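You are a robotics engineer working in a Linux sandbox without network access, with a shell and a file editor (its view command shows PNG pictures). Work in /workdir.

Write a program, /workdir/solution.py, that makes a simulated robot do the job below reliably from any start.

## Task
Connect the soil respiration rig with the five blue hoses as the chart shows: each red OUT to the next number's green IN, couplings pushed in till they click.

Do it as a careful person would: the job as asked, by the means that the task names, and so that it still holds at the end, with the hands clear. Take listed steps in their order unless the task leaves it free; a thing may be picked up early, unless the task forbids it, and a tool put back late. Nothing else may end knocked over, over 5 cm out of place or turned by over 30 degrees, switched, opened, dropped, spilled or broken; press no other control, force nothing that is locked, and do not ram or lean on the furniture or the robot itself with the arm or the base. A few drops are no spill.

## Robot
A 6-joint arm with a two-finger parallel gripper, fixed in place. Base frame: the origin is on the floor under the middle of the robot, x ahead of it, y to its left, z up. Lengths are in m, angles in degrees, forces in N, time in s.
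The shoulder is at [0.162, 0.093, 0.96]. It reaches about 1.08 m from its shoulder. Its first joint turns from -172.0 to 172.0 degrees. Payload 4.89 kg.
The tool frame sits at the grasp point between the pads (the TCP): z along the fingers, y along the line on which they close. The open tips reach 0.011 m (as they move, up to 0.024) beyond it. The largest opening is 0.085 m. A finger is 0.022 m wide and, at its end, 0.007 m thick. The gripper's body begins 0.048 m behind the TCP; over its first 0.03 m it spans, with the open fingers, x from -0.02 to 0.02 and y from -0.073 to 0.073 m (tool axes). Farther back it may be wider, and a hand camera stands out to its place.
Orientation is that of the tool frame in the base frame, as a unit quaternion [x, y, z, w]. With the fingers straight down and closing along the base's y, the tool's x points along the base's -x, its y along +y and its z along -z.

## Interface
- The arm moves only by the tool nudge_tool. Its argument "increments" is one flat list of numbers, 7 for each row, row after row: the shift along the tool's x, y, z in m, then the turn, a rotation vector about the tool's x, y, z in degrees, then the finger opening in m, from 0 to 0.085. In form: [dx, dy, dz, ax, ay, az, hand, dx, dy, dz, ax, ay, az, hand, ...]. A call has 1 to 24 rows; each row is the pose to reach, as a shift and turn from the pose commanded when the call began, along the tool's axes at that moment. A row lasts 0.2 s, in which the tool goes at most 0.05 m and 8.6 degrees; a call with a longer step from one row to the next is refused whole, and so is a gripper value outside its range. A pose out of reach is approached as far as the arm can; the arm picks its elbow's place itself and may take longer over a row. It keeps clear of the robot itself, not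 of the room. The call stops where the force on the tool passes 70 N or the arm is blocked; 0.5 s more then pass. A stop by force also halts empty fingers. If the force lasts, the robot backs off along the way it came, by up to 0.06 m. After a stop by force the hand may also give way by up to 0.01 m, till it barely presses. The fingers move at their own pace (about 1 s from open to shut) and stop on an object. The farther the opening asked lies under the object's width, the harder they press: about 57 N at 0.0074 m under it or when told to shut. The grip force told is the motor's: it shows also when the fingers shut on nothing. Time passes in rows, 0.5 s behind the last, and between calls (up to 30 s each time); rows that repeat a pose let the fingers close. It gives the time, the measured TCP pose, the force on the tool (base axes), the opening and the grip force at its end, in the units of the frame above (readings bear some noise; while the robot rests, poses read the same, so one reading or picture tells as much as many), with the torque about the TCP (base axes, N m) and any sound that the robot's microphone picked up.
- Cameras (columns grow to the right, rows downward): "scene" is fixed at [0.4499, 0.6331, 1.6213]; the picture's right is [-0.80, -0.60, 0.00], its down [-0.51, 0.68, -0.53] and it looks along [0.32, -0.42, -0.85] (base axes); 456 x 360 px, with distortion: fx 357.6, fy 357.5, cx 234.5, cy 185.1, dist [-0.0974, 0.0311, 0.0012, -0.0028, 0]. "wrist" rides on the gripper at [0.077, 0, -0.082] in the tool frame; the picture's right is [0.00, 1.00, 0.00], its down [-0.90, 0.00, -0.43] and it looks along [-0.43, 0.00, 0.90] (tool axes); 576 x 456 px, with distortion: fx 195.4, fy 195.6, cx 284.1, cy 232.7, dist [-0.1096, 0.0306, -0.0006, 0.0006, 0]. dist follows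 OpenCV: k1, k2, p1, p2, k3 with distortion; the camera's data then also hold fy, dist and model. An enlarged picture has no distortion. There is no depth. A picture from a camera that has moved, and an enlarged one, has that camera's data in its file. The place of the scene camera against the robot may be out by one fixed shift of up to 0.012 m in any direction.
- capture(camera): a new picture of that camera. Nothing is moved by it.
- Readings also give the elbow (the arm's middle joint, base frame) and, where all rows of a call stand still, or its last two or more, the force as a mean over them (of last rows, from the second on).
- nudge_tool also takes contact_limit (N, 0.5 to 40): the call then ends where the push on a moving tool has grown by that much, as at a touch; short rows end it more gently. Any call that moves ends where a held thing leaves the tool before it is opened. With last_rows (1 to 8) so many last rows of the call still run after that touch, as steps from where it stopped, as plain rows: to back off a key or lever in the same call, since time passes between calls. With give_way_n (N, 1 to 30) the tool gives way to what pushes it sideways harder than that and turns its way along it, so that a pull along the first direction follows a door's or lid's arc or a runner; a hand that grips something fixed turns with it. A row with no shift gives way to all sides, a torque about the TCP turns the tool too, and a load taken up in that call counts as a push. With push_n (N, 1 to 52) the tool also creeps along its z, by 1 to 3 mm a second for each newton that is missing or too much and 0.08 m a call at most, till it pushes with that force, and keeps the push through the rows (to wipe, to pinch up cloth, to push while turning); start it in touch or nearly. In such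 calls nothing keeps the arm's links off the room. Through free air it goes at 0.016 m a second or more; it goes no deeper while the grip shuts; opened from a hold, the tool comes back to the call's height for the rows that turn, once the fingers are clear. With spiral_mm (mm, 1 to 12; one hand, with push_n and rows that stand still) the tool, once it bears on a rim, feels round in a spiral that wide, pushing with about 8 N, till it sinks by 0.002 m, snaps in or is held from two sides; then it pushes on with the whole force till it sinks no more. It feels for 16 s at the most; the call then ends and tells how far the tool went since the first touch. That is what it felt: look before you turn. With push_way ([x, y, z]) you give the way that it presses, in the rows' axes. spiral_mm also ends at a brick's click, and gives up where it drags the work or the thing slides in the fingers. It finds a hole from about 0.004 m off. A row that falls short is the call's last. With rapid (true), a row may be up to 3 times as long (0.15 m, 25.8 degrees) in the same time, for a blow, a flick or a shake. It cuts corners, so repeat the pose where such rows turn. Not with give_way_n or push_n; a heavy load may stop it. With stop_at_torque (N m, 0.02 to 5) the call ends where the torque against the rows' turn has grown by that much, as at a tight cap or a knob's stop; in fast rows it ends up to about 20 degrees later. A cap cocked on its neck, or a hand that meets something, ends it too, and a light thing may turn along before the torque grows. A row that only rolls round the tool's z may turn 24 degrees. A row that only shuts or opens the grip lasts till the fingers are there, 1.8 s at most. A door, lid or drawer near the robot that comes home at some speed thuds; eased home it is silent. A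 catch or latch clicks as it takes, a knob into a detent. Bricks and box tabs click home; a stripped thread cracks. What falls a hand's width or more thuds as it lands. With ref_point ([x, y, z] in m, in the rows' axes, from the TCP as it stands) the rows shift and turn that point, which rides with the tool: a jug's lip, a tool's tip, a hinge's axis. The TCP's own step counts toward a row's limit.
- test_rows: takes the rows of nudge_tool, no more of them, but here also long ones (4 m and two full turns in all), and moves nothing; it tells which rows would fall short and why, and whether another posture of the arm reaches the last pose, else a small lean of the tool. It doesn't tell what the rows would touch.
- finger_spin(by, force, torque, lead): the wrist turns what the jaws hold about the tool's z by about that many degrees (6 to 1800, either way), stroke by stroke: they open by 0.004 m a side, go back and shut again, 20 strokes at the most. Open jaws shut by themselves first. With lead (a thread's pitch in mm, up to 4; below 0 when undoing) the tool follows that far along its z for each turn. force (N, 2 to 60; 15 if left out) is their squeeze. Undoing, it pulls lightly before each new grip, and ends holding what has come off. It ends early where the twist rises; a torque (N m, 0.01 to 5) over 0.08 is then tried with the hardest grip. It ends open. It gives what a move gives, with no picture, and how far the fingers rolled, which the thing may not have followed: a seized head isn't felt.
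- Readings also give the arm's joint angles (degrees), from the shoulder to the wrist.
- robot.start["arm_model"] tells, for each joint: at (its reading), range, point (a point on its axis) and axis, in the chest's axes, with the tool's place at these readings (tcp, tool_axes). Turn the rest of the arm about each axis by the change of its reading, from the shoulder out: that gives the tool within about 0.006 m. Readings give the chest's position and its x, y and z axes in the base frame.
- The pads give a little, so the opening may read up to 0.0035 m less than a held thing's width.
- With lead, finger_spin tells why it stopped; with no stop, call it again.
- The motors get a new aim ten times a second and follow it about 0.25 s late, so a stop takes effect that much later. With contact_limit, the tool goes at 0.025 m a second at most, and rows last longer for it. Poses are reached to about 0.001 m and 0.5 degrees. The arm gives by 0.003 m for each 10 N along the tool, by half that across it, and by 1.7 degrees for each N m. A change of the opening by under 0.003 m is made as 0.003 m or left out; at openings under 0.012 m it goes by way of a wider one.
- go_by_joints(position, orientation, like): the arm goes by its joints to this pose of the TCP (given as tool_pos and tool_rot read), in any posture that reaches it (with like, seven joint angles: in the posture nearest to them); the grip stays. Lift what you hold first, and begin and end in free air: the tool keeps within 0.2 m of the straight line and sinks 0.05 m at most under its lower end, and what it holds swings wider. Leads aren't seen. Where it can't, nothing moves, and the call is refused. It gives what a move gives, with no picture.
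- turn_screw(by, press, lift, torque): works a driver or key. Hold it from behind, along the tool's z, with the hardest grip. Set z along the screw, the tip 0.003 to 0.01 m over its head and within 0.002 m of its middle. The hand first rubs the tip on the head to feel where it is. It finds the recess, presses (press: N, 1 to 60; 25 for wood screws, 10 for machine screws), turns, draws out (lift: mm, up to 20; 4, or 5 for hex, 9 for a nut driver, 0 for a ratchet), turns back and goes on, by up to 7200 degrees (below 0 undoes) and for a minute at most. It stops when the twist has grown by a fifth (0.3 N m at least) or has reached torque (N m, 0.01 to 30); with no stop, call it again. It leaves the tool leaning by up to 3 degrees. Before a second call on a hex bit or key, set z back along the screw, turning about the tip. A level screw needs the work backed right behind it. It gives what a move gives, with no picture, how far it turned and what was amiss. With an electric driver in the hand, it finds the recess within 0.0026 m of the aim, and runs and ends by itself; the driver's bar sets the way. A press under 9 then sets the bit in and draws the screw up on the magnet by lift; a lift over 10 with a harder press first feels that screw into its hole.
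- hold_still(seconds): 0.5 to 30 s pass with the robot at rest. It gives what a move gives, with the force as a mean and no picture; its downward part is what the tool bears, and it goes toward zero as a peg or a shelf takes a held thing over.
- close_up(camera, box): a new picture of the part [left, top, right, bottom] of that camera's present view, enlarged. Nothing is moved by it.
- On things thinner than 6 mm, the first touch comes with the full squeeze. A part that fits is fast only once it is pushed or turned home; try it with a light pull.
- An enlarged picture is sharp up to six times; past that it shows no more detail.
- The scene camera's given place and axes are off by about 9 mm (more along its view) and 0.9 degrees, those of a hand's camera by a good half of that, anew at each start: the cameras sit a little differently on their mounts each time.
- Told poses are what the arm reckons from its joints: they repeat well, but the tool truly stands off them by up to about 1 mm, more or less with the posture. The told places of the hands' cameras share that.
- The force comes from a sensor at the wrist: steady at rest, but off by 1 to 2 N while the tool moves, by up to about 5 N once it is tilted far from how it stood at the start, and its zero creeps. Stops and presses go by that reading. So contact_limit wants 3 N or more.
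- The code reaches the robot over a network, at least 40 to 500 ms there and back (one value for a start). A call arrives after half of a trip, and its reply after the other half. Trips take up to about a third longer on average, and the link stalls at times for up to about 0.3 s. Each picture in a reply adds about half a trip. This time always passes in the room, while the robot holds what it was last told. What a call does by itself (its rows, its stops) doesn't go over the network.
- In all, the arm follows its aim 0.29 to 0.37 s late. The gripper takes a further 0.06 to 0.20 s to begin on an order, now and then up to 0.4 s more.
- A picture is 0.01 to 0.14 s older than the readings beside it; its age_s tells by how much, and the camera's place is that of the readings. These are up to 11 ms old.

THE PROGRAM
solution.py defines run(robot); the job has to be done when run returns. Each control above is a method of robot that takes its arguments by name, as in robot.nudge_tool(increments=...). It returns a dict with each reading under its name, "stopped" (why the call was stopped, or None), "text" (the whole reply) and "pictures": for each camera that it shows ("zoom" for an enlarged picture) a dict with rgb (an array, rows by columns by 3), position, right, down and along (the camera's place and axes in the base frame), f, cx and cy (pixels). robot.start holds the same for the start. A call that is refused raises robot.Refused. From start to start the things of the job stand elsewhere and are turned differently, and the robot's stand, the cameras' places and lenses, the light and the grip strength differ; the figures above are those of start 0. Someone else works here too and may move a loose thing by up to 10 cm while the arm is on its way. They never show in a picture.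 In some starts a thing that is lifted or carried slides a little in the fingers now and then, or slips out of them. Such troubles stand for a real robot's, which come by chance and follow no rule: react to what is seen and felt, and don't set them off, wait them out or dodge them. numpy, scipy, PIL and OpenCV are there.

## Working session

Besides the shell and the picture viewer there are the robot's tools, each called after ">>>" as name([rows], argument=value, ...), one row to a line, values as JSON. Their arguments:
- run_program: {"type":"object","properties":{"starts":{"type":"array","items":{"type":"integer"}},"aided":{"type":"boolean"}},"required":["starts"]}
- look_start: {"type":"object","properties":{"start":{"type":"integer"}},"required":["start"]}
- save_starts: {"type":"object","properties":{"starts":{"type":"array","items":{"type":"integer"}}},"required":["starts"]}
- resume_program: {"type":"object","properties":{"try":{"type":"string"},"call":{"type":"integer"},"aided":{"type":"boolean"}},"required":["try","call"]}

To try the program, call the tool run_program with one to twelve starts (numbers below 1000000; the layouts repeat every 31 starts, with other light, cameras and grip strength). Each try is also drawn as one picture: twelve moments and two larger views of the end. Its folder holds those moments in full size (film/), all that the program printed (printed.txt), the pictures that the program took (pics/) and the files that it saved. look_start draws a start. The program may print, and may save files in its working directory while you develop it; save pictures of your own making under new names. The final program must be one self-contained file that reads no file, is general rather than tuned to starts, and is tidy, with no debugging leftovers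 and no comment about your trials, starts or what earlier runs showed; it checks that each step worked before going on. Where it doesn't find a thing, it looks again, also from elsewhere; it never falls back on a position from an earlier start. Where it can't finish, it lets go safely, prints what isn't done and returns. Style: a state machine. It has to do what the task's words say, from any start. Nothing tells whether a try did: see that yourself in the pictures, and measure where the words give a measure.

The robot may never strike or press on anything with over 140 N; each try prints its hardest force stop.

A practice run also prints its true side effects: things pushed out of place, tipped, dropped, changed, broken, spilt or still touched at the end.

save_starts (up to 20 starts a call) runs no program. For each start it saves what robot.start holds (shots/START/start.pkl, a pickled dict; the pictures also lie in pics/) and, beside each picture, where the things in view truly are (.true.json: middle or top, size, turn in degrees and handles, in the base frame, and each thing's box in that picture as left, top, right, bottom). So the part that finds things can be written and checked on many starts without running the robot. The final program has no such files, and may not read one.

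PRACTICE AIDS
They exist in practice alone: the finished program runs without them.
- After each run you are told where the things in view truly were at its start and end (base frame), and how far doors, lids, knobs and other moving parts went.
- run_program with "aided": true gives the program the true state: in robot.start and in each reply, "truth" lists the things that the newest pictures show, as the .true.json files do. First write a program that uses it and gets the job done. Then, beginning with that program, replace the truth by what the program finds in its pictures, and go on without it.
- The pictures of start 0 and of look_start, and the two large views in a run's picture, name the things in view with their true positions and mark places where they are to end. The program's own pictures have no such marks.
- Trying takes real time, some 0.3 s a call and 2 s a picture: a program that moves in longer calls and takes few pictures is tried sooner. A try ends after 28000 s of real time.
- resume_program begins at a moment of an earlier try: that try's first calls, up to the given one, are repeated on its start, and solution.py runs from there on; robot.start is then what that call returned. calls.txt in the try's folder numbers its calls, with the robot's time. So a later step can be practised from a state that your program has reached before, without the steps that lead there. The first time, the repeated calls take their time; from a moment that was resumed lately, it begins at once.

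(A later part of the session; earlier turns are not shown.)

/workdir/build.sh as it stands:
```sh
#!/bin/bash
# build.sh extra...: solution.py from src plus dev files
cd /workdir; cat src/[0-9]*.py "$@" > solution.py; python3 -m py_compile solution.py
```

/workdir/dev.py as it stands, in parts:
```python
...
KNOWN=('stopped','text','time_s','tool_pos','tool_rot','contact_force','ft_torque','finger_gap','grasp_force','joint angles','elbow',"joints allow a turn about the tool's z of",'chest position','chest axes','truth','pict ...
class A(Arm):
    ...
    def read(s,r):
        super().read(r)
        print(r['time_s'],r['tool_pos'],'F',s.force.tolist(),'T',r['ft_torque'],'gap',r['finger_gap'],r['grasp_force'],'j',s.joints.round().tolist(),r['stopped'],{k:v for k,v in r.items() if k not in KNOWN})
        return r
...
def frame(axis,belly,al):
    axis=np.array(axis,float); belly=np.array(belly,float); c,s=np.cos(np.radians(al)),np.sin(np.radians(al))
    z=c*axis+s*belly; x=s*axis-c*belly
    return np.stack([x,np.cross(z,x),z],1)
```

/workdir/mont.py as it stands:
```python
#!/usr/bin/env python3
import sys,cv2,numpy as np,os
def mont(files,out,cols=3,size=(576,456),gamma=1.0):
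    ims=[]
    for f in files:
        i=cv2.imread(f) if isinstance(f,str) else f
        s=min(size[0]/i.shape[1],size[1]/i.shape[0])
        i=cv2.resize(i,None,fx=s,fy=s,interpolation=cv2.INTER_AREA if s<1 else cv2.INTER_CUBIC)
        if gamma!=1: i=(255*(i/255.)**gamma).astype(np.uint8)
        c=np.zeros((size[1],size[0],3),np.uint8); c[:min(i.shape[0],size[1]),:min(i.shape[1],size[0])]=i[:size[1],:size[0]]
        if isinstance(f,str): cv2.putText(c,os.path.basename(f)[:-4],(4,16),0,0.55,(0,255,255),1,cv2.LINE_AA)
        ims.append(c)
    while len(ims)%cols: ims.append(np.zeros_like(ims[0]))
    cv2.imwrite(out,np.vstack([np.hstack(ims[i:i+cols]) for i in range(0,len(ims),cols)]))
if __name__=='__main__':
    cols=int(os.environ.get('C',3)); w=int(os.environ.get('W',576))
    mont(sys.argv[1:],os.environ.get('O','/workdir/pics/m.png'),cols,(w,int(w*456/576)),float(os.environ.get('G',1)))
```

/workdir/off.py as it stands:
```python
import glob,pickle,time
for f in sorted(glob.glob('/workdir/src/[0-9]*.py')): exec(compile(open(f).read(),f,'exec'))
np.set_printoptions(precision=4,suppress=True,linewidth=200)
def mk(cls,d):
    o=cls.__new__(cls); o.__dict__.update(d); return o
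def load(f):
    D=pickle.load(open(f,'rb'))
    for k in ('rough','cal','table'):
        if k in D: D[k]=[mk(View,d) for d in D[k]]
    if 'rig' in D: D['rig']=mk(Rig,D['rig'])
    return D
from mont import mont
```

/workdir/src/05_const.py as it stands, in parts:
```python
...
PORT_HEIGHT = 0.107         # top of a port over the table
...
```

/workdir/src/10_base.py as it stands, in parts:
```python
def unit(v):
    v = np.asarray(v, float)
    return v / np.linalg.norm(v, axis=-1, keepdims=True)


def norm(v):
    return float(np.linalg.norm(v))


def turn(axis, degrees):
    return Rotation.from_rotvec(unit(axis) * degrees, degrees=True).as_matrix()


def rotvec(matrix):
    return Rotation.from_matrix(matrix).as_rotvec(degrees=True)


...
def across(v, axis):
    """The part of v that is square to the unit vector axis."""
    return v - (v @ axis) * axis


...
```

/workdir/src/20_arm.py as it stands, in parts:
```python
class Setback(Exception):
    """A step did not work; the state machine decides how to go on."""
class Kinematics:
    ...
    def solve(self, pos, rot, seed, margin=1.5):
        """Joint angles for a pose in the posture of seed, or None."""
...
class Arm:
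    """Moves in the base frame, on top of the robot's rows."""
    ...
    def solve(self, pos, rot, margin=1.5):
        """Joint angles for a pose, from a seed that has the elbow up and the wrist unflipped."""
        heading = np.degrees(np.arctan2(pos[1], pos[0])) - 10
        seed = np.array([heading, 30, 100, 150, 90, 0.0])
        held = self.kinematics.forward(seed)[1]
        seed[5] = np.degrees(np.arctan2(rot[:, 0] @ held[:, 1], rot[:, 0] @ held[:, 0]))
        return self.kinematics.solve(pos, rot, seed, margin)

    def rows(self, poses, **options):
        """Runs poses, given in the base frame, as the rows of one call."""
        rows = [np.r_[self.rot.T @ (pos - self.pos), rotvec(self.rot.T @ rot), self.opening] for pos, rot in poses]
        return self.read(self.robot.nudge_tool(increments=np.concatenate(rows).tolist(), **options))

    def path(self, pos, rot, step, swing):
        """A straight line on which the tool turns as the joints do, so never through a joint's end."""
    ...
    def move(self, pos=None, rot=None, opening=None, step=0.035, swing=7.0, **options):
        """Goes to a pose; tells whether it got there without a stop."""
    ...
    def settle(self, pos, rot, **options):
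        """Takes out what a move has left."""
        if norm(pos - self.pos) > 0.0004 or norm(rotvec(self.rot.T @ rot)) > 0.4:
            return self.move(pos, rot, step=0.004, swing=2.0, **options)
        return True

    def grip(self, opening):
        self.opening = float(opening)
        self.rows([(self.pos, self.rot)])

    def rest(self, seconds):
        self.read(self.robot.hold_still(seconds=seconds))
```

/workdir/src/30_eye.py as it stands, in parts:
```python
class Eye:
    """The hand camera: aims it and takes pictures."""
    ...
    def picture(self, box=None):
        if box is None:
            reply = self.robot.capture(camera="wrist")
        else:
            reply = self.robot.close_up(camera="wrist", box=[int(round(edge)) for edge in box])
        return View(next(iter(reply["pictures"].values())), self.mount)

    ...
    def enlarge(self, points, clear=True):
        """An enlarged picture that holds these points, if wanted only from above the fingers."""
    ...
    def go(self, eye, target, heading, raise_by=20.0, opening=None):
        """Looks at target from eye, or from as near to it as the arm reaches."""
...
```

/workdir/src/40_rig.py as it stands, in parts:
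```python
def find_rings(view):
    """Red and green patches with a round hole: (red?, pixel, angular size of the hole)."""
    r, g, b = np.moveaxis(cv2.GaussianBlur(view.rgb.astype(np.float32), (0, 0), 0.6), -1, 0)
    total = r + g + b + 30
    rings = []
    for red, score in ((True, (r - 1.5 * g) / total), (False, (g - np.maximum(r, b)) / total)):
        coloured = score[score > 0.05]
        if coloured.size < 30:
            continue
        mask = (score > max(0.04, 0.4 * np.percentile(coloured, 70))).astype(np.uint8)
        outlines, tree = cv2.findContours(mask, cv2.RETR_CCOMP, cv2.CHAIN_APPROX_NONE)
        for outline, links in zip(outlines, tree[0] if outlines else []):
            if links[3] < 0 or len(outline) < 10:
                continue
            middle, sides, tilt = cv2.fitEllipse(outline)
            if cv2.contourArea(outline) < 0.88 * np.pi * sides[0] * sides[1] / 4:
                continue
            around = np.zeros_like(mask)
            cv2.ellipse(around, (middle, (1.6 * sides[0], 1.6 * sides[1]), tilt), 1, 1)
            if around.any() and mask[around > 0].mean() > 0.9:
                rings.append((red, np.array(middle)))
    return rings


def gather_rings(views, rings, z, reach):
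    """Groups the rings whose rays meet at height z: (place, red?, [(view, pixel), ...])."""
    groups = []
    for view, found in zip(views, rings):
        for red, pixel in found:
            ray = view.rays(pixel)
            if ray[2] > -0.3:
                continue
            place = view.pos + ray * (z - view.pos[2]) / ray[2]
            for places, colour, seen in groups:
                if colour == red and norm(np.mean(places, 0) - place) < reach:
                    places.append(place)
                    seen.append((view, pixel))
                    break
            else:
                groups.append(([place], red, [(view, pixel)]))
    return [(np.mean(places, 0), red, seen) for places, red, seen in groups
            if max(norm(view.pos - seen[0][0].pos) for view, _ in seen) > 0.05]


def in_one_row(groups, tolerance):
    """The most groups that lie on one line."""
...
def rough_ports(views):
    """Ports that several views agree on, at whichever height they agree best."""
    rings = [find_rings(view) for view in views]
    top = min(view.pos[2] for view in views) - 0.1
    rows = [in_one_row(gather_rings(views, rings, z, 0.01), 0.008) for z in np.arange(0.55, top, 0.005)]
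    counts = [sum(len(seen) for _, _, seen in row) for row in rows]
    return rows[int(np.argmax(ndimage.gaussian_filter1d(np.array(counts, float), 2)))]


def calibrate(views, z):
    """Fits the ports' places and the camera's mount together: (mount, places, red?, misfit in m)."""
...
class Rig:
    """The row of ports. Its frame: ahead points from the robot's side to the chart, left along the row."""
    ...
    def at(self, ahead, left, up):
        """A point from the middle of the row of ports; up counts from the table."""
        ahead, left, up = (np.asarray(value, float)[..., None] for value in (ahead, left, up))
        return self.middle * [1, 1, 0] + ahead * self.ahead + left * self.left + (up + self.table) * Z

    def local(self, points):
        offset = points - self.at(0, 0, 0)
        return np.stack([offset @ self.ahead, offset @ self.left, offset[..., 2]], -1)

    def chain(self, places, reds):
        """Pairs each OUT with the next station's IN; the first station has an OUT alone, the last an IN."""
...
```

View /workdir/pics/m.png

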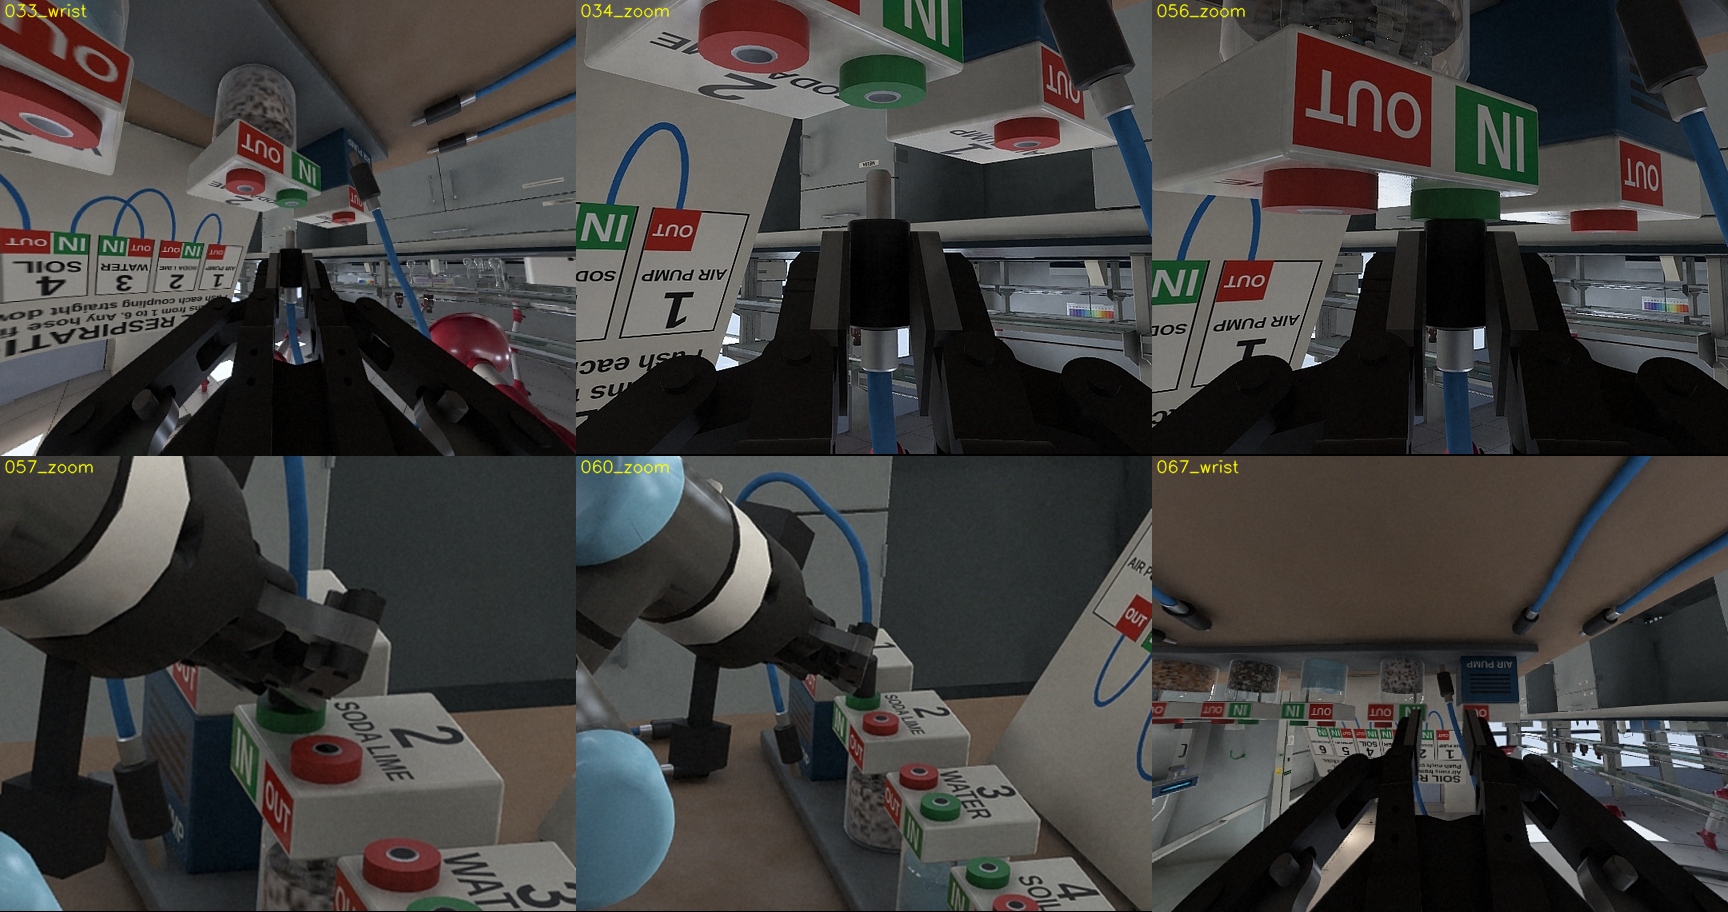

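```bash
cd /workdir && cat > /tmp/e1.py <<'EOF'
def run(robot):
    a=Arm(robot); a.opening=0
    AL=55
    h=turn(Z,45)@X; l=np.cross(Z,h)
    Ri=frame(-Z,h,AL)
    port=np.array([0.761,0.396,0.847])
    def tcp(hh,R): return port+Z*(hh+0.0245)-0.001*Z-R[:,2]*0.0242
    for dh,dl in ((0,0),(1,0),(2,0),(3,0),(-1,0),(-2,0),(-3,0),(0,1),(0,2),(0,3),(0,-1),(0,-2),(0,-3)):
        o=(dh*h+dl*l)/1000
        a.move(tcp(0.004,Ri)+o,Ri,step=0.005); a.settle(tcp(0.004,Ri)+o,Ri); a.rest(0.5); f0=a.force.copy(); p0=a.pos.copy()
        out=[]
        for i in range(2):
            a.move(a.pos-0.011*Z,step=0.002,contact_limit=6)
            d=(a.pos-tcp(0,Ri))*1000; f=a.force-f0
            out.append('z%.1f h%.1f l%.1f F %.1f %.1f %.1f %s'%(d[2],d@h,d@l,f[2],f@h,f@l,a.reply['stopped']))
            if d[2]<-5: break
        print(dh,dl,((p0-tcp(0,Ri))@np.c_[h,l]*1000).round(1),out)
    print(a.reply['text'])
EOF
./build.sh dev.py /tmp/e1.py
```

```text
(no output)
```

>>> resume_program(try="008_start10", call=24, aided=true)

```text
start 10: the program ran to its end; ended at 131 s after 62 calls; force stops 0; side effects: tr hose1 a is still touched; picture: runs/011_start10/film.png
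truly, at the start (base frame, m): air hose middle [0.568, 0.539, 0.744]; hose coupling middle [0.665, 0.58, 0.748], turned -87.0 degrees; hose coupling middle [0.668, 0.508, 0.748], turned -87.0 degrees; air hose middle [0.587, 0.362, 0.744]; hose coupling middle [0.686, 0.398, 0.748], turned -90.0 degrees; hose coupling middle [0.686, 0.326, 0.748], turned -90.0 degrees; air hose middle [0.549, 0.225, 0.744]; hose coupling middle [0.652, 0.203, 0.748], turned -122.0 degrees; hose coupling middle [0.614, 0.142, 0.748], turned -122.0 degrees; air hose middle [0.58, 0.087, 0.744]; hose coupling middle [0.682, 0.112, 0.748], turned -96.0 degrees; hose coupling middle [0.674, 0.04, 0.748], turned -96.0 degrees; air hose middle [0.506, -0.116, 0.744]; hose coupling middle [0.592, -0.055, 0.748], turned -75.0 degrees; hose coupling middle [0.611, -0.125, 0.748], turned -75.0 degrees; soil respiration rig middle [0.78, 0.2, 0.793], turned -90.0 degrees
truly, at the end (base frame, m): air hose middle [0.568, 0.539, 0.744]; hose coupling middle [0.665, 0.58, 0.748], turned -87.0 degrees; hose coupling middle [0.668, 0.508, 0.748], turned -87.0 degrees; air hose middle [0.727, 0.442, 0.929]; hose coupling middle [0.763, 0.394, 0.872], turned 134.0 degrees; hose coupling middle [0.729, 0.438, 0.808], turned 133.0 degrees; air hose middle [0.549, 0.225, 0.744]; hose coupling middle [0.652, 0.203, 0.748], turned -122.0 degrees; hose coupling middle [0.614, 0.142, 0.748], turned -122.0 degrees; air hose middle [0.58, 0.087, 0.744]; hose coupling middle [0.682, 0.112, 0.748], turned -96.0 degrees; hose coupling middle [0.674, 0.04, 0.748], turned -96.0 degrees; air hose middle [0.506, -0.116, 0.744]; hose coupling middle [0.592, -0.055, 0.748], turned -75.0 degrees; hose coupling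 middle [0.611, -0.125, 0.748], turned -75.0 degrees; soil respiration rig middle [0.78, 0.2, 0.793], turned -90.0 degrees
] ["z-4.2 h1.0 l1.1 F 0.8 1.0 -1.0 stopped in row 6: the force on the tool changed by as much as was asked; the commanded pose now lies on the row's line, as far along as the tool got", "z-6.6 h0.7 l1.0 F -1.9 1.2 -0.8 stopped in row 4: the force on the tool changed by as much as was asked; the commanded pose now lies on the row's line, as far along as the tool got"]
0 3 [0.1 3. ] ["z-1.7 h0.4 l2.3 F -0.2 -1.0 -1.0 stopped in row 6: the force on the tool changed by as much as was asked; the commanded pose now lies on the row's line, as far along as the tool got", "z-4.7 h0.6 l1.8 F -1.2 0.9 -2.7 stopped in row 5: the force on the tool changed by as much as was asked; the commanded pose now lies on the row's line, as far along as the tool got"]
0 -1 [ 0.1 -1.3] ["z-0.5 h-0.2 l-1.2 F 1.3 0.7 -0.8 stopped in row 6: the force on the tool changed by as much as was asked; the commanded pose now lies on the row's line, as far along as the tool got", "z-0.7 h-0.4 l-1.1 F 1.7 0.7 -0.6 stopped in row 4: the force on the tool changed by as much as was asked; the commanded pose now lies on the row's line, as far along as the tool got"]
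0 -2 [ 0.2 -1.8] ["z-0.3 h0.5 l-1.3 F 2.6 1.0 -0.3 stopped in row 6: the force on the tool changed by as much as was asked; the commanded pose now lies on the row's line, as far along as the tool got", "z-0.4 h0.3 l-1.3 F 2.7 0.8 -0.3 stopped in row 4: the force on the tool changed by as much as was asked; the commanded pose now lies on the row's line, as far along as the tool got"]
0 -3 [ 0.1 -2.9] ["z-0.6 h0.0 l-3.1 F 1.1 0.2 0.2 stopped in row 6: the force on the tool changed by as much as was asked; the commanded pose now lies on the row's line, as far along as the tool got", "z-0.7 h-0.2 l-3.0 F 1.0 -0.3 0.3 stopped in row 4: the force on the tool changed by as much as was asked; the commanded pose now lies on the row's line, as far along as the tool got"]
time_s: 130.5
tool_pos: [0.749, 0.3797, 0.8837]
tool_rot: [-0.336, 0.818, 0.177, 0.431]
contact_force: [-1.1, -2.2, 2.6]
ft_torque: [0.1, 0.06, 0.1]
finger_gap: 0.0161
grasp_force: 58.3
joint angles: [10.6, 44.0, 0.0, 101.4, 195.8, 62.4, -20.9]
elbow: [0.3489, 0.0611, 1.266]
joints allow a turn about the tool's z of: [190.0, -150.0]
chest position: [-0.0001, -0.0, 0.96]
chest axes: [[1.0, 0.0, 0.0], [0.0, 1.0, 0.0], [0.0, 0.0, 1.0]]
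stopped in row 4: the force on the tool changed by as much as was asked; the commanded pose now lies on the row's line, as far along as the tool got
```

```bash
cd /workdir && head -13 runs/011_start10/printed.txt | sed 's/stopped in row \([0-9]*\)[^"]*/S\1/g'
```

```text
0 0 [0.7 0.2] ["z-3.5 h0.0 l1.1 F 1.7 -2.3 2.1 S6", "z-6.4 h0.2 l1.1 F -1.7 -1.5 2.4 S5"]
1 0 [0.8 0.2] ["z-3.0 h0.1 l0.9 F -2.4 -2.3 2.8 S6", "z-3.3 h0.4 l0.6 F -2.1 -2.5 3.7 S3"]
2 0 [ 2.  -0.1] ["z-1.8 h0.8 l0.9 F 0.1 -0.1 -0.5 S6", "z-4.0 h0.9 l0.9 F -0.6 -1.5 -0.1 S5"]
3 0 [ 3.1 -0.1] ["z-0.5 h3.1 l-0.1 F 1.2 0.3 0.1 S6", "z-0.5 h3.1 l-0.1 F 1.8 0.3 -0.0 S4"]
-1 0 [-1.  -0.6] ["z-0.5 h-0.8 l0.0 F 1.3 -0.6 -0.3 S6", "z-0.5 h-0.9 l0.1 F 1.8 -0.3 -0.4 S4"]
-2 0 [-1.6 -0.5] ["z-0.4 h-1.5 l-0.7 F 2.3 1.0 0.3 S6", "z-0.4 h-1.6 l-0.6 F 2.6 1.4 0.5 S4"]
-3 0 [-3.  -0.1] ["z-0.4 h-3.4 l0.1 F 1.1 0.2 0.1 S6", "z-0.4 h-3.5 l0.0 F 1.1 0.5 0.0 S4"]
0 1 [-0.6  1.1] ["z-0.7 h-0.8 l1.2 F 1.6 0.7 -0.8 S6", "z-0.7 h-0.8 l1.2 F 2.6 1.5 -0.4 S4"]
0 2 [-0.1  2. ] ["z-4.2 h1.0 l1.1 F 0.8 1.0 -1.0 S6", "z-6.6 h0.7 l1.0 F -1.9 1.2 -0.8 S4"]
0 3 [0.1 3. ] ["z-1.7 h0.4 l2.3 F -0.2 -1.0 -1.0 S6", "z-4.7 h0.6 l1.8 F -1.2 0.9 -2.7 S5"]
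0 -1 [ 0.1 -1.3] ["z-0.5 h-0.2 l-1.2 F 1.3 0.7 -0.8 S6", "z-0.7 h-0.4 l-1.1 F 1.7 0.7 -0.6 S4"]
0 -2 [ 0.2 -1.8] ["z-0.3 h0.5 l-1.3 F 2.6 1.0 -0.3 S6", "z-0.4 h0.3 l-1.3 F 2.7 0.8 -0.3 S4"]
0 -3 [ 0.1 -2.9] ["z-0.6 h0.0 l-3.1 F 1.1 0.2 0.2 S6", "z-0.7 h-0.2 l-3.0 F 1.0 -0.3 0.3 S4"]
```

```bash
cd /workdir && cat > /tmp/e1.py <<'EOF'
def run(robot):
    a=Arm(robot); a.opening=0
    AL=55
    h=turn(Z,45)@X; l=np.cross(Z,h)
    Ri=frame(-Z,h,AL)
    port=np.array([0.761,0.396,0.847])+0.0007*h+0.0011*l
    def tcp(hh,R): return port+Z*(hh+0.0245)-0.001*Z-R[:,2]*0.0242
    def show(tag):
        d=(a.pos-tcp(0,Ri))*1000; f=a.force
        print(tag,a.reply['time_s'],'z%.1f h%.1f l%.1f F %.1f %.1f %.1f'%(d[2],d@h,d@l,f[2],f@h,f@l),rotvec(Ri.T@a.rot).round(1),a.reply['stopped'],{k:v for k,v in a.reply.items() if k not in KNOWN})
    for dh,dl,n in ((3,0,9),(-3,0,9),(0,3,9),(-2,-3,9),(-3,2,45)):
        o=(dh*h+dl*l)/1000
        a.move(tcp(0.004,Ri)+o,Ri,step=0.005); a.settle(tcp(0.002,Ri)+o,Ri)
        show('start')
        a.rows([(a.pos,a.rot)]*5,push_n=n,spiral_mm=6,push_way=(a.rot.T@-Z).tolist())
        show('spiral')
    print(a.reply['text'])
EOF
./build.sh dev.py /tmp/e1.py
```

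```text
(no output)
```

>>> resume_program(try="008_start10", call=24, aided=true)

```text
start 10: the program ran to its end; ended at 89 s after 15 calls; force stops 0; side effects: tr rack is still touched; tr hose1 a is still touched; picture: runs/012_start10/film.png
truly, at the start (base frame, m): air hose middle [0.568, 0.539, 0.744]; hose coupling middle [0.665, 0.58, 0.748], turned -87.0 degrees; hose coupling middle [0.668, 0.508, 0.748], turned -87.0 degrees; air hose middle [0.587, 0.362, 0.744]; hose coupling middle [0.686, 0.398, 0.748], turned -90.0 degrees; hose coupling middle [0.686, 0.326, 0.748], turned -90.0 degrees; air hose middle [0.549, 0.225, 0.744]; hose coupling middle [0.652, 0.203, 0.748], turned -122.0 degrees; hose coupling middle [0.614, 0.142, 0.748], turned -122.0 degrees; air hose middle [0.58, 0.087, 0.744]; hose coupling middle [0.682, 0.112, 0.748], turned -96.0 degrees; hose coupling middle [0.674, 0.04, 0.748], turned -96.0 degrees; air hose middle [0.506, -0.116, 0.744]; hose coupling middle [0.592, -0.055, 0.748], turned -75.0 degrees; hose coupling middle [0.611, -0.125, 0.748], turned -75.0 degrees; soil respiration rig middle [0.78, 0.2, 0.793], turned -90.0 degrees
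truly, at the end (base frame, m): air hose middle [0.568, 0.539, 0.744]; hose coupling middle [0.665, 0.58, 0.748], turned -87.0 degrees; hose coupling middle [0.668, 0.508, 0.748], turned -87.0 degrees; air hose middle [0.716, 0.438, 0.916]; hose coupling middle [0.76, 0.397, 0.859], turned 140.0 degrees; hose coupling middle [0.72, 0.435, 0.795], turned 140.0 degrees; air hose middle [0.549, 0.225, 0.744]; hose coupling middle [0.652, 0.203, 0.748], turned -122.0 degrees; hose coupling middle [0.614, 0.142, 0.748], turned -122.0 degrees; air hose middle [0.58, 0.087, 0.744]; hose coupling middle [0.682, 0.112, 0.748], turned -96.0 degrees; hose coupling middle [0.674, 0.04, 0.748], turned -96.0 degrees; air hose middle [0.506, -0.116, 0.744]; hose coupling middle [0.592, -0.055, 0.748], turned -75.0 degrees; hose coupling middle [0.611, -0.125, 0.748], turned -75.0 degrees; soil respiration rig middle [0.78, 0.2, 0.793], turned -90.0 degrees
 and bears again, or is held from two sides; the commanded pose is now the measured one'}
start 54.5 z1.5 h-2.2 l-0.7 F 0.7 -2.0 -0.1 [-0.1  0.2 -0.1] None {}
spiral 57.3 z-7.9 h-1.9 l-0.0 F 6.0 -1.5 0.7 [-0.3 -1.6  0.3] stopped in row 5: it sank and bears again, or is held from two sides; the commanded pose is now the measured one {'the tool went since the first touch': [-0.0003, -0.0003, -0.0058], 'stopped in row 5': 'it sank and bears again, or is held from two sides; the commanded pose is now the measured one'}
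start 59.9 z2.1 h0.0 l2.9 F 1.1 -2.1 -0.6 [-0.1  0.2  0.3] None {}
spiral 65.9 z-7.4 h-1.7 l0.2 F 8.5 -2.3 -0.5 [ 0.2 -1.6 -0.3] stopped in row 5: it sank and bears again, or is held from two sides; the commanded pose is now the measured one {'the tool went since the first touch': [0.0009, -0.0029, -0.0069], 'stopped in row 5': 'it sank and bears again, or is held from two sides; the commanded pose is now the measured one'}
start 68.6 z1.8 h-2.1 l-3.5 F 2.2 -1.6 0.1 [-0.2  0.2 -0.1] None {}
spiral 76.2 z-8.2 h-0.7 l-0.0 F 8.6 -2.3 -0.4 [-0.3 -1.6  0. ] stopped in row 5: it sank and bears again, or is held from two sides; the commanded pose is now the measured one {'the tool went since the first touch': [-0.001, 0.0038, -0.0073], 'stopped in row 5': 'it sank and bears again, or is held from two sides; the commanded pose is now the measured one'}
start 78.8 z2.1 h-2.9 l1.4 F 0.6 -1.8 -0.1 [ 0.   0.1 -0.1] None {}
spiral 88.5 z-17.3 h-2.4 l0.1 F 12.8 -3.2 -0.4 [-0.3 -9.7 -0.3] stopped in row 5: it sank and bears again, or is held from two sides; the commanded pose is now the measured one {'the tool went since the first touch': [0.0016, -0.0006, -0.0165], 'heard': 'snap', 'stopped in row 5': 'it sank and bears again, or is held from two sides; the commanded pose is now the measured one'}
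time_s: 88.5
tool_pos: [0.7449, 0.3816, 0.8671]
tool_rot: [-0.327, 0.779, 0.206, 0.494]
contact_force: [-5.7, -3.6, 6.6]
mean force: [-2.01, -2.51, 12.84]
ft_torque: [-0.01, 0.16, 0.1]
finger_gap: 0.0161
grasp_force: 57.9
joint angles: [9.6, 50.5, 0.0, 101.6, 211.9, 58.1, -17.2]
elbow: [0.3819, 0.0617, 1.23]
joints allow a turn about the tool's z of: [190.0, -150.0]
the tool went since the first touch: [0.0016, -0.0006, -0.0165]
chest position: [-0.0002, -0.0, 0.96]
chest axes: [[1.0, 0.0, 0.0002], [0.0, 1.0, 0.0001], [-0.0002, -0.0001, 1.0]]
heard: snap
stopped in row 5: it sank and bears again, or is held from two sides; the commanded pose is now the measured one
```

```bash
cd /workdir && python3 - <<'EOF'
import json
t=json.load(open('shots/10/pics/000_scene.true.json')) if __import__('os').path.exists('shots/10/pics/000_scene.true.json') else None
import glob
print(glob.glob('shots/10/**/*',recursive=True))
print(str(t)[:1500])
EOF
```

```text
['shots/10/start.pkl', 'shots/10/pics', 'shots/10/pics/000_wrist.true.json', 'shots/10/pics/000_scene.png', 'shots/10/pics/000_wrist.json', 'shots/10/pics/000_scene.json', 'shots/10/pics/000_scene.true.json', 'shots/10/pics/000_wrist.png']
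{'time_s': 0.0, 'things': [{'name': 'air hose', 'centre': [0.568, 0.539, 0.744], 'corners': [[0.646, 0.507, 0.748], [0.642, 0.579, 0.748], [0.514, 0.563, 0.743], [0.513, 0.515, 0.743]], 'top_z': 0.748, 'box': [188, 151, 233, 166]}, {'name': 'hose coupling', 'centre': [0.665, 0.58, 0.748], 'size': [0.016, 0.016, 0.049], 'yaw': -87.0, 'tilt': 90, 'foot_top_z': [0.74, 0.756], 'box': [228, 150, 242, 155]}, {'name': 'hose coupling', 'centre': [0.668, 0.508, 0.748], 'size': [0.016, 0.016, 0.049], 'yaw': -87.0, 'tilt': 90, 'foot_top_z': [0.74, 0.756], 'box': [233, 158, 248, 164]}, {'name': 'air hose', 'centre': [0.587, 0.362, 0.744], 'corners': [[0.663, 0.326, 0.748], [0.663, 0.398, 0.748], [0.535, 0.389, 0.743], [0.531, 0.342, 0.743]], 'top_z': 0.748, 'box': [199, 175, 250, 194]}, {'name': 'hose coupling', 'centre': [0.686, 0.398, 0.748], 'size': [0.016, 0.016, 0.049], 'yaw': -90.0, 'tilt': 90, 'foot_top_z': [0.74, 0.756], 'box': [244, 173, 261, 179]}, {'name': 'hose coupling', 'centre': [0.686, 0.326, 0.748], 'size': [0.016, 0.016, 0.049], 'yaw': -90.0, 'tilt': 90, 'foot_top_z': [0.74, 0.756], 'box': [250, 184, 266, 190]}, {'name': 'air hose', 'centre': [0.549, 0.225, 0.744], 'corners': [[0.633, 0.215, 0.748], [0.511, 0.273, 0.743], [0.49, 0.236, 0.743], [0.595, 0.154, 0.748]], 'top_z': 0.748, 'box': [190, 203, 247, 227]}, {'name': 'hose coupling', 'centre': [0.652, 0.203, 0.748], 'size': [0.016, 0.016, 0.049], 'yaw': -122.0, 'tilt': 90, 'foot_top_z': [0.74, 0.756], 'box': [247, 2
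```

```bash
cd /workdir && cat > /tmp/t.py <<'EOF'
exec(open('/workdir/off.py').read())
ims=[]
for s in (1,2,3,5,6,7,8,12,13,14,17,19):
    D=load(f'runs/010_start{s}/d.pkl')
    R=[find_rings(v) for v in D['rough']]
    print(s,[len(r) for r in R],len(rough_ports(D['rough'])),[len(find_rings(v)) for v in D['cal']])
    if s in (8,):
        for v,r in zip(D['rough'],R):
            im=v.rgb[...,::-1].copy()
            for red,p in r: cv2.circle(im,tuple(int(x) for x in p),14,(0,255,255),1)
            ims.append(im)
mont(ims,'pics/m.png',3)
EOF
python3 /tmp/t.py
```

```text
1 [3, 5, 0, 1, 7, 1] 4 [4, 1, 3, 3, 4, 2, 4, 4, 2, 3, 3, 4]
2 [3, 7, 0, 3, 8, 1] 9 [4, 3, 3, 3, 4, 4, 3, 4, 2, 3, 1, 4]
3 [3, 7, 0, 3, 8, 1] 9 [4, 3, 3, 3, 3, 4, 3, 3, 2, 3, 1, 4]
5 [1, 7, 1, 0, 8, 4] 7 [4, 3, 3, 3, 4, 4, 3, 4, 2, 3, 1, 4]
6 [1, 8, 2, 1, 7, 4] 8 [4, 2, 3, 3, 4, 4, 3, 4, 2, 3, 1, 4]
7 [3, 6, 1, 3, 8, 2] 7 [4, 3, 3, 3, 3, 4, 3, 3, 2, 2, 1, 4]
8 [1, 8, 2, 1, 7, 4] 8 [4, 2, 3, 3, 4, 3, 3, 4, 2, 3, 1, 4]
12 [3, 8, 1, 3, 9, 2] 9 [4, 3, 3, 3, 4, 4, 3, 4, 2, 3, 1, 4]
13 [3, 7, 0, 1, 8, 1] 7 [4, 2, 4, 3, 4, 3, 3, 4, 3, 4, 2, 4]
14 [3, 6, 0, 0, 6, 1] 4 [4, 1, 3, 3, 4, 2, 4, 3, 2, 3, 3, 4]
17 [2, 8, 0, 0, 9, 3] 8 [4, 3, 3, 3, 4, 4, 3, 4, 2, 3, 1, 4]
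19 [3, 6, 0, 0, 7, 0] 5 [4, 1, 3, 3, 5, 3, 5, 5, 3, 4, 3, 4]
```

View /workdir/pics/m.png

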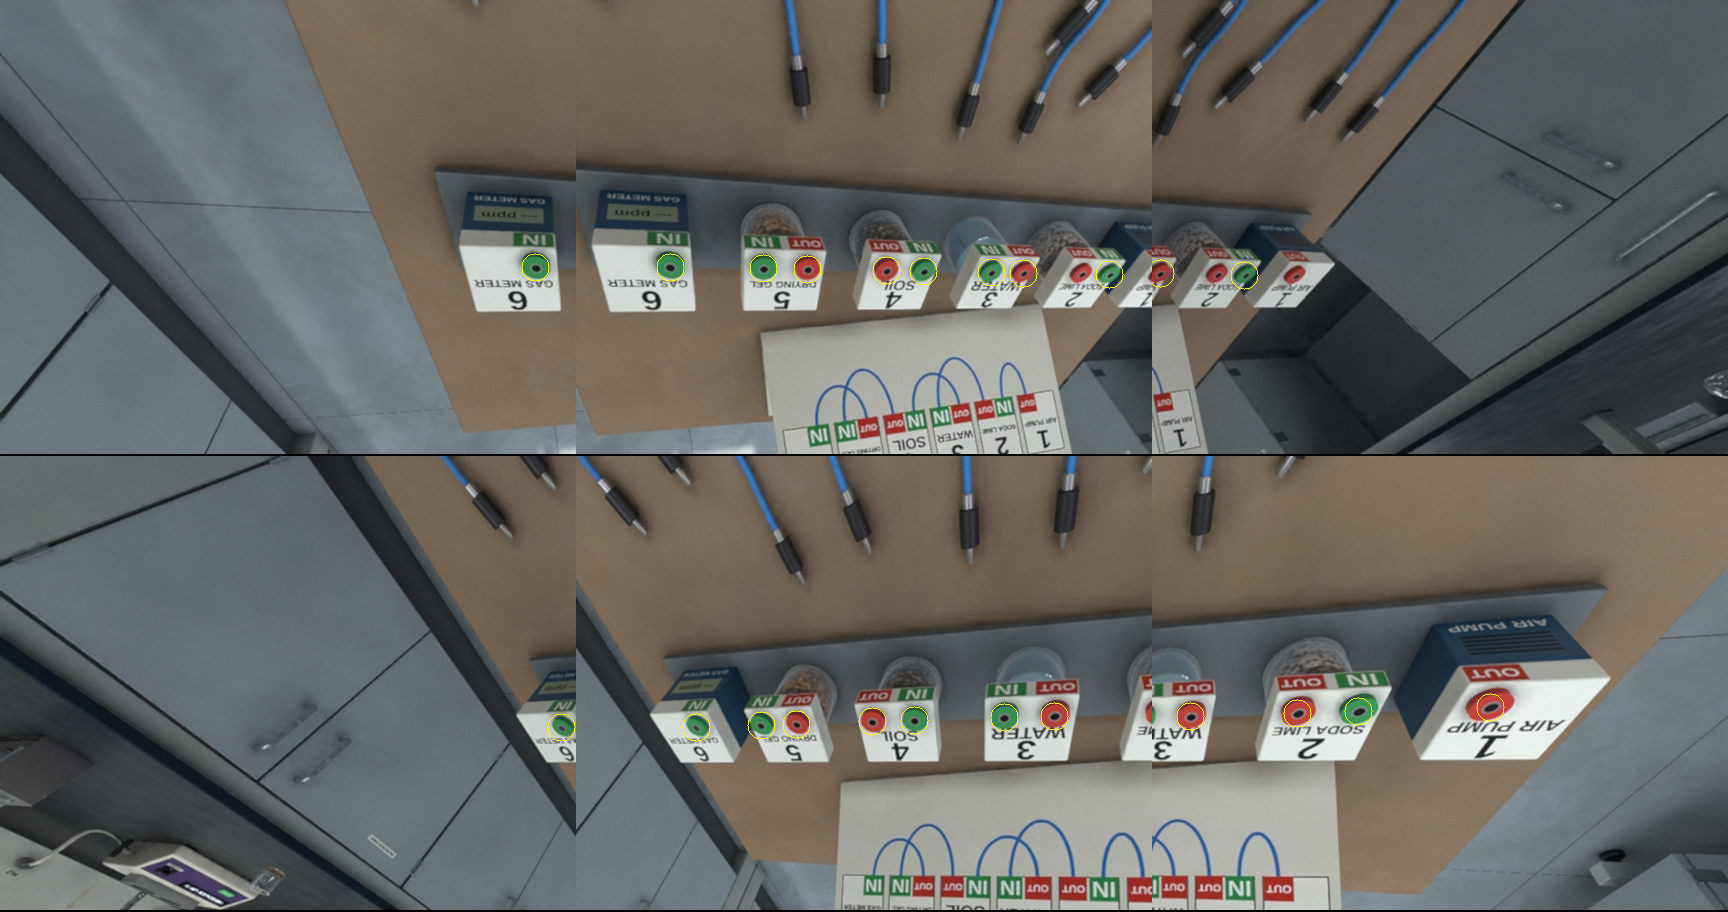

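```bash
cd /workdir && python3 - <<'EOF'
s=open('src/40_rig.py').read()
s=s.replace('''def gather_rings(views, rings, z, reach):
    """Groups the rings whose rays meet at height z: (place, red?, [(view, pixel), ...])."""''','''def gather_rings(views, rings, z, reach, baseline=0.05):
    """Groups the rings whose rays meet at height z: (place, red?, [(view, pixel), ...])."""''')
s=s.replace("for view, _ in seen) > 0.05]","for view, _ in seen) >= baseline]")
s=s.replace('''    """Ports that several views agree on, at whichever height they agree best."""''','''    """The places of the ports, at whichever height the views agree best; none if they don't agree."""''')
s=s.replace('''    rows = [in_one_row(gather_rings(views, rings, z, 0.01), 0.008) for z in np.arange(0.55, top, 0.005)]
    counts = [sum(len(seen) for _, _, seen in row) for row in rows]
    return rows[int(np.argmax(ndimage.gaussian_filter1d(np.array(counts, float), 2)))]
''','''    heights = np.arange(0.55, top, 0.005)
    counts = np.array([len(in_one_row(gather_rings(views, rings, z, 0.012), 0.01)) for z in heights], float)
    if counts.max() < 4:
        return None
    z = heights[np.argmax(ndimage.gaussian_filter1d(counts, 2))]
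    return np.array([place for place, _, _ in in_one_row(gather_rings(views, rings, z, 0.02, 0.0), 0.012)])
''')
s=s.replace('''    """Red and green patches with a round hole: (red?, pixel, angular size of the hole)."""''','''    """Red and green patches with a round hole: (red?, the hole's pixel)."""''')
open('src/40_rig.py','w').write(s)
EOF
cat > /tmp/t.py <<'EOF'
exec(open('/workdir/off.py').read())
for s in (1,2,3,5,6,7,8,12,13,14,17,19):
    D=load(f'runs/010_start{s}/d.pkl')
    P=rough_ports(D['rough']); r=[t for t in D['truth'] if 'rig' in t['name']][0]
    print(s,len(P),Rig(P).middle-r['centre'])
EOF
python3 /tmp/t.py
cat > /tmp/flow.py <<'EOF'
GRIP_BACK=0.0235
def truth(robot): return robot.capture(camera='scene')['truth']
def find_rig(a,e,D):
    views=[]
    for y in (0.1,0.3):
        e.go(np.array([0.55,y,1.2]),np.array([0.85,0.2,0.85]),X,12,0.085)
        for u in (112,288,464): views.append(e.picture([u-112,76,u+112,253]))
    rig=Rig(rough_ports(views))
    views=[]
    for (ah,le,up),yaw,rb in (((-0.05,0.2,0.33),0,20),((-0.06,0.08,0.35),60,20),((-0.06,-0.08,0.35),-60,20),((-0.05,-0.2,0.33),0,20),((-0.19,-0.18,0.28),180,8),((-0.19,0,0.28),180,8),((-0.19,0.18,0.28),180,8)):
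        e.go(rig.at(ah,le,up),rig.at(0,le,PORT_HEIGHT),turn(Z,yaw)@rig.ahead,rb)
        for part in (-0.1,0.1):
            views.append(e.enlarge(rig.at([[-0.03],[0.03]],le+part+np.array([-0.11,0.11]),PORT_HEIGHT)))
    D['cal']=views
    mount,places,reds,err=calibrate(views,rig.table+PORT_HEIGHT)
    e.mount=mount; rig=Rig(places); rig.chain(places,reds); D['rig']=rig.__dict__; D['mount']=mount
    return rig,places,err
def run(robot):
    D={'hand':[],'hang':[],'hover':[],'near':[],'tables':[]}
    try: flow(robot,D)
    finally:
        def c(o):
            if isinstance(o,View): return ('view',o.__dict__)
            if isinstance(o,dict): return {k:c(v) for k,v in o.items()}
            if isinstance(o,list): return [c(v) for v in o]
            return o
        pickle.dump(c(D),open('d.pkl','wb'))
def flow(robot,D):
    a=Arm(robot); e=Eye(robot,a)
    rig,places,err=find_rig(a,e,D)
    T=truth(robot); r=[t for t in T if 'rig' in t['name']][0]['centre']
    off=rig.middle-np.array([r[0]-0.019,r[1],0.847]); print('rig off',off*1000,err*1000)
    rig.links=[(p-off,q-off) for p,q in rig.links]
    def coups(): return [t for t in truth(robot) if t['name']=='hose coupling']
    def near(P): return min(coups(),key=lambda t:norm(t['centre']-P))
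    def mv(*k,**o):
        if not a.move(*k,**o): print('STOP',a.reply['stopped'],a.force)
    def take(c,R):
        return c-GRIP_BACK*R[:,2]
    def plug(port,heading,nm):
        R=frame(-Z,heading,55)
        def tcp(h): return port+Z*(h+0.0235)-0.0242*R[:,2]
        mv(tcp(0.05),R,step=0.02); a.rest(0.5)
        t=near(port+Z*0.075)
        v=[e.enlarge([port+0.02*d for d in (X,-X,Y,-Y)],False)]
        cc=a.pos+GRIP_BACK*R[:,2]
        D['hand'].append(dict(view=e.enlarge([cc+0.034*Z,cc-0.034*Z],False),pos=a.pos,rot=a.rot,truth=t,whole=e.picture()))
        if a.gap<0.012: print('LOST'); raise Setback('lost')
        d=(np.array(t['centre'])-(a.pos+0.0242*a.rot[:,2]+0.001*Z))
        mv(tcp(0.02),R,step=0.01); a.rest(0.5)
        v.append(e.enlarge([port+0.02*d_ for d_ in (X,-X,Y,-Y)],False))
        D['hover'].append(dict(views=v,port=port,pos=a.pos,rot=a.rot,truth=near(port+Z*0.045)))
        mv(tcp(0.003)-d*[1,1,0],R,step=0.005); a.settle(tcp(0.002)-d*[1,1,0],R)
        t0=a.reply['time_s']
        a.rows([(a.pos,a.rot)]*5,push_n=9,spiral_mm=6,push_way=(a.rot.T@-Z).tolist())
        out='%s inhand %s tilt %d spiral %.1fs %s'%(nm,(d*1000).round(0),t['tilt'],a.reply['time_s']-t0,((a.pos-tcp(0))*1000).round(1))
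        for i in range(14):
            if 'snap' in str(a.reply.get('heard')): out+=' SNAP'; break
            if a.force[2]>55: break
            a.rows([(a.pos-0.004*Z,a.rot)]*3); out+=' %.0f/%.1f'%(a.force[2],(a.pos-tcp(0))[2]*1000)
        print(out)
        a.grip(0.024)
        mv(a.pos-0.09*a.rot[:,2],step=0.02)
    todo=list(range(5)); plugged=[]
    for n in range(5):
        T=truth(robot); C=[t for t in T if t['name']=='hose coupling']
        free=[i for i in range(0,10,2) if C[i]['centre'][2]<0.77 and C[i+1]['centre'][2]<0.77]
        i=free[-1]+(n%2)
        c=np.array(C[i]['centre']); ax=turn(Z,C[i]['yaw']+90)@X; side=1 if i%2==0 else -1
        for roll in (0,8,-8,15,-15):
            R=frame(ax,turn(ax,roll)@-Z,55)
            if all(a.solve(take(c,R)+h*Z,R,3) is not None for h in (0,0.1)): break
        mv(np.r_[np.minimum(a.pos[0],rig.middle[0]-0.16),a.pos[1],max(a.pos[2],0.92)])
        mv(rig.at(-0.2,rig.local(c)[1],0.2),R,0.035)
        mv(take(c,R)+0.06*Z,R)
        D['near'].append(dict(views=[e.enlarge([c+0.05*d for d in (X,-X,Y,-Y)],False)],truth=near(c)))
        c=np.array(D['near'][-1]['truth']['centre'])+0.001*ax
        mv(take(c,R),R,step=0.01); a.grip(0)
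        mv(a.pos+0.1*Z,step=0.02)
        le=np.clip(rig.local(c)[1],-0.25,0.25)
        mv(rig.at(-0.15,le,0.24),step=0.02)
        h=unit(a.rot[:,0]*[1,1,0])
        mv(rig.at(-0.17,le,0.25),frame(h,-Z,90)@np.eye(3),step=0.02,swing=5)
        mv(rig.at(-0.24,le,0.25),frame(-rig.ahead,-Z,90),step=0.02,swing=6)
        mv(rig.at(-0.15,le,0.22),frame(-Z,rig.ahead,55),step=0.02,swing=5)
        a.rest(1.5)
        C=coups(); other=np.array(C[i^1]['centre'])
        D['hang'].append(dict(views=[e.picture()],truth=C[i^1],pos=a.pos,rot=a.rot,held=True))
        print('hose',i,'side',side,'free end at',((other-C[i]['centre'])*1000).round(),'gap',a.gap)
        side=int(np.sign((other-C[i]['centre'])@rig.left))
        k=todo.pop(0 if side>0 else -1)
        first,second=sorted(rig.links[k],key=lambda p:side*(p@rig.left))
        tight=any(0<-side*((p-first)@rig.left)<0.15 for p in plugged)
        heading=turn(Z,side*(32 if tight else 45))@rig.ahead
        R=frame(-Z,heading,55)
        mv(first+0.1*Z-0.14*rig.ahead,step=0.025)
        mv(first+0.1*Z-0.09*heading,R,step=0.025)
        plug(first,heading,'first')
        exp=first+side*0.057*np.cross(Z,heading)-0.052*Z
        views=[]
        for az in (side*25,-side*25):
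            los=turn(Z,az)@(np.cos(0.6)*rig.ahead-np.sin(0.6)*Z)
            e.go(exp-0.23*los,exp,-(turn(Z,az)@rig.ahead),10)
            views.append(e.enlarge([exp+0.07*d for d in (Y,-Y,Z,-Z)]))
        t=coups()[i^1]; D['hang'].append(dict(views=views,truth=t,held=False,exp=exp))
        c=np.array(t['centre']); print('hangs',((c-first)*1000).round(),t['yaw'],t['tilt'])
        inw=unit((first-c)*[1,1,0]); ax=-np.cos(np.radians(t['tilt']))*Z+np.sin(np.radians(t['tilt']))*inw
        R=frame(ax,unit(across(rig.ahead,ax)),55); c=c+0.001*ax
        back=unit(across(rig.ahead,ax))
        mv(take(c,R)-0.06*back,R,0.04)
        D['near'].append(dict(views=[e.enlarge([c+0.05*d for d in (Z,-Z,Y,-Y)],False)],truth=t))
        mv(take(c,R),R,step=0.008); a.grip(0)
        R=frame(-Z,rig.ahead,55)
        mv(a.pos+0.05*Z-0.015*rig.ahead,step=0.015)
        mv(np.r_[a.pos[:2],second[2]+0.08],R,step=0.015)
        mv(second+0.085*Z-0.06*rig.ahead,R,step=0.015)
        plug(second,rig.ahead,'second')
        plugged+=[first,second]
    mv(a.pos-0.08*rig.ahead+0.1*Z)
EOF
./build.sh dev.py /tmp/flow.py
```

```text
Traceback (most recent call last):
  File "/tmp/t.py", line 4, in <module>
    P=rough_ports(D['rough']); r=[t for t in D['truth'] if 'rig' in t['name']][0]
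                                 ~~~~~~~~~~~~~~~~~~~~~~~~~~~~~~~~~~~~~~~~~~~~~^^^
IndexError: list index out of range
```

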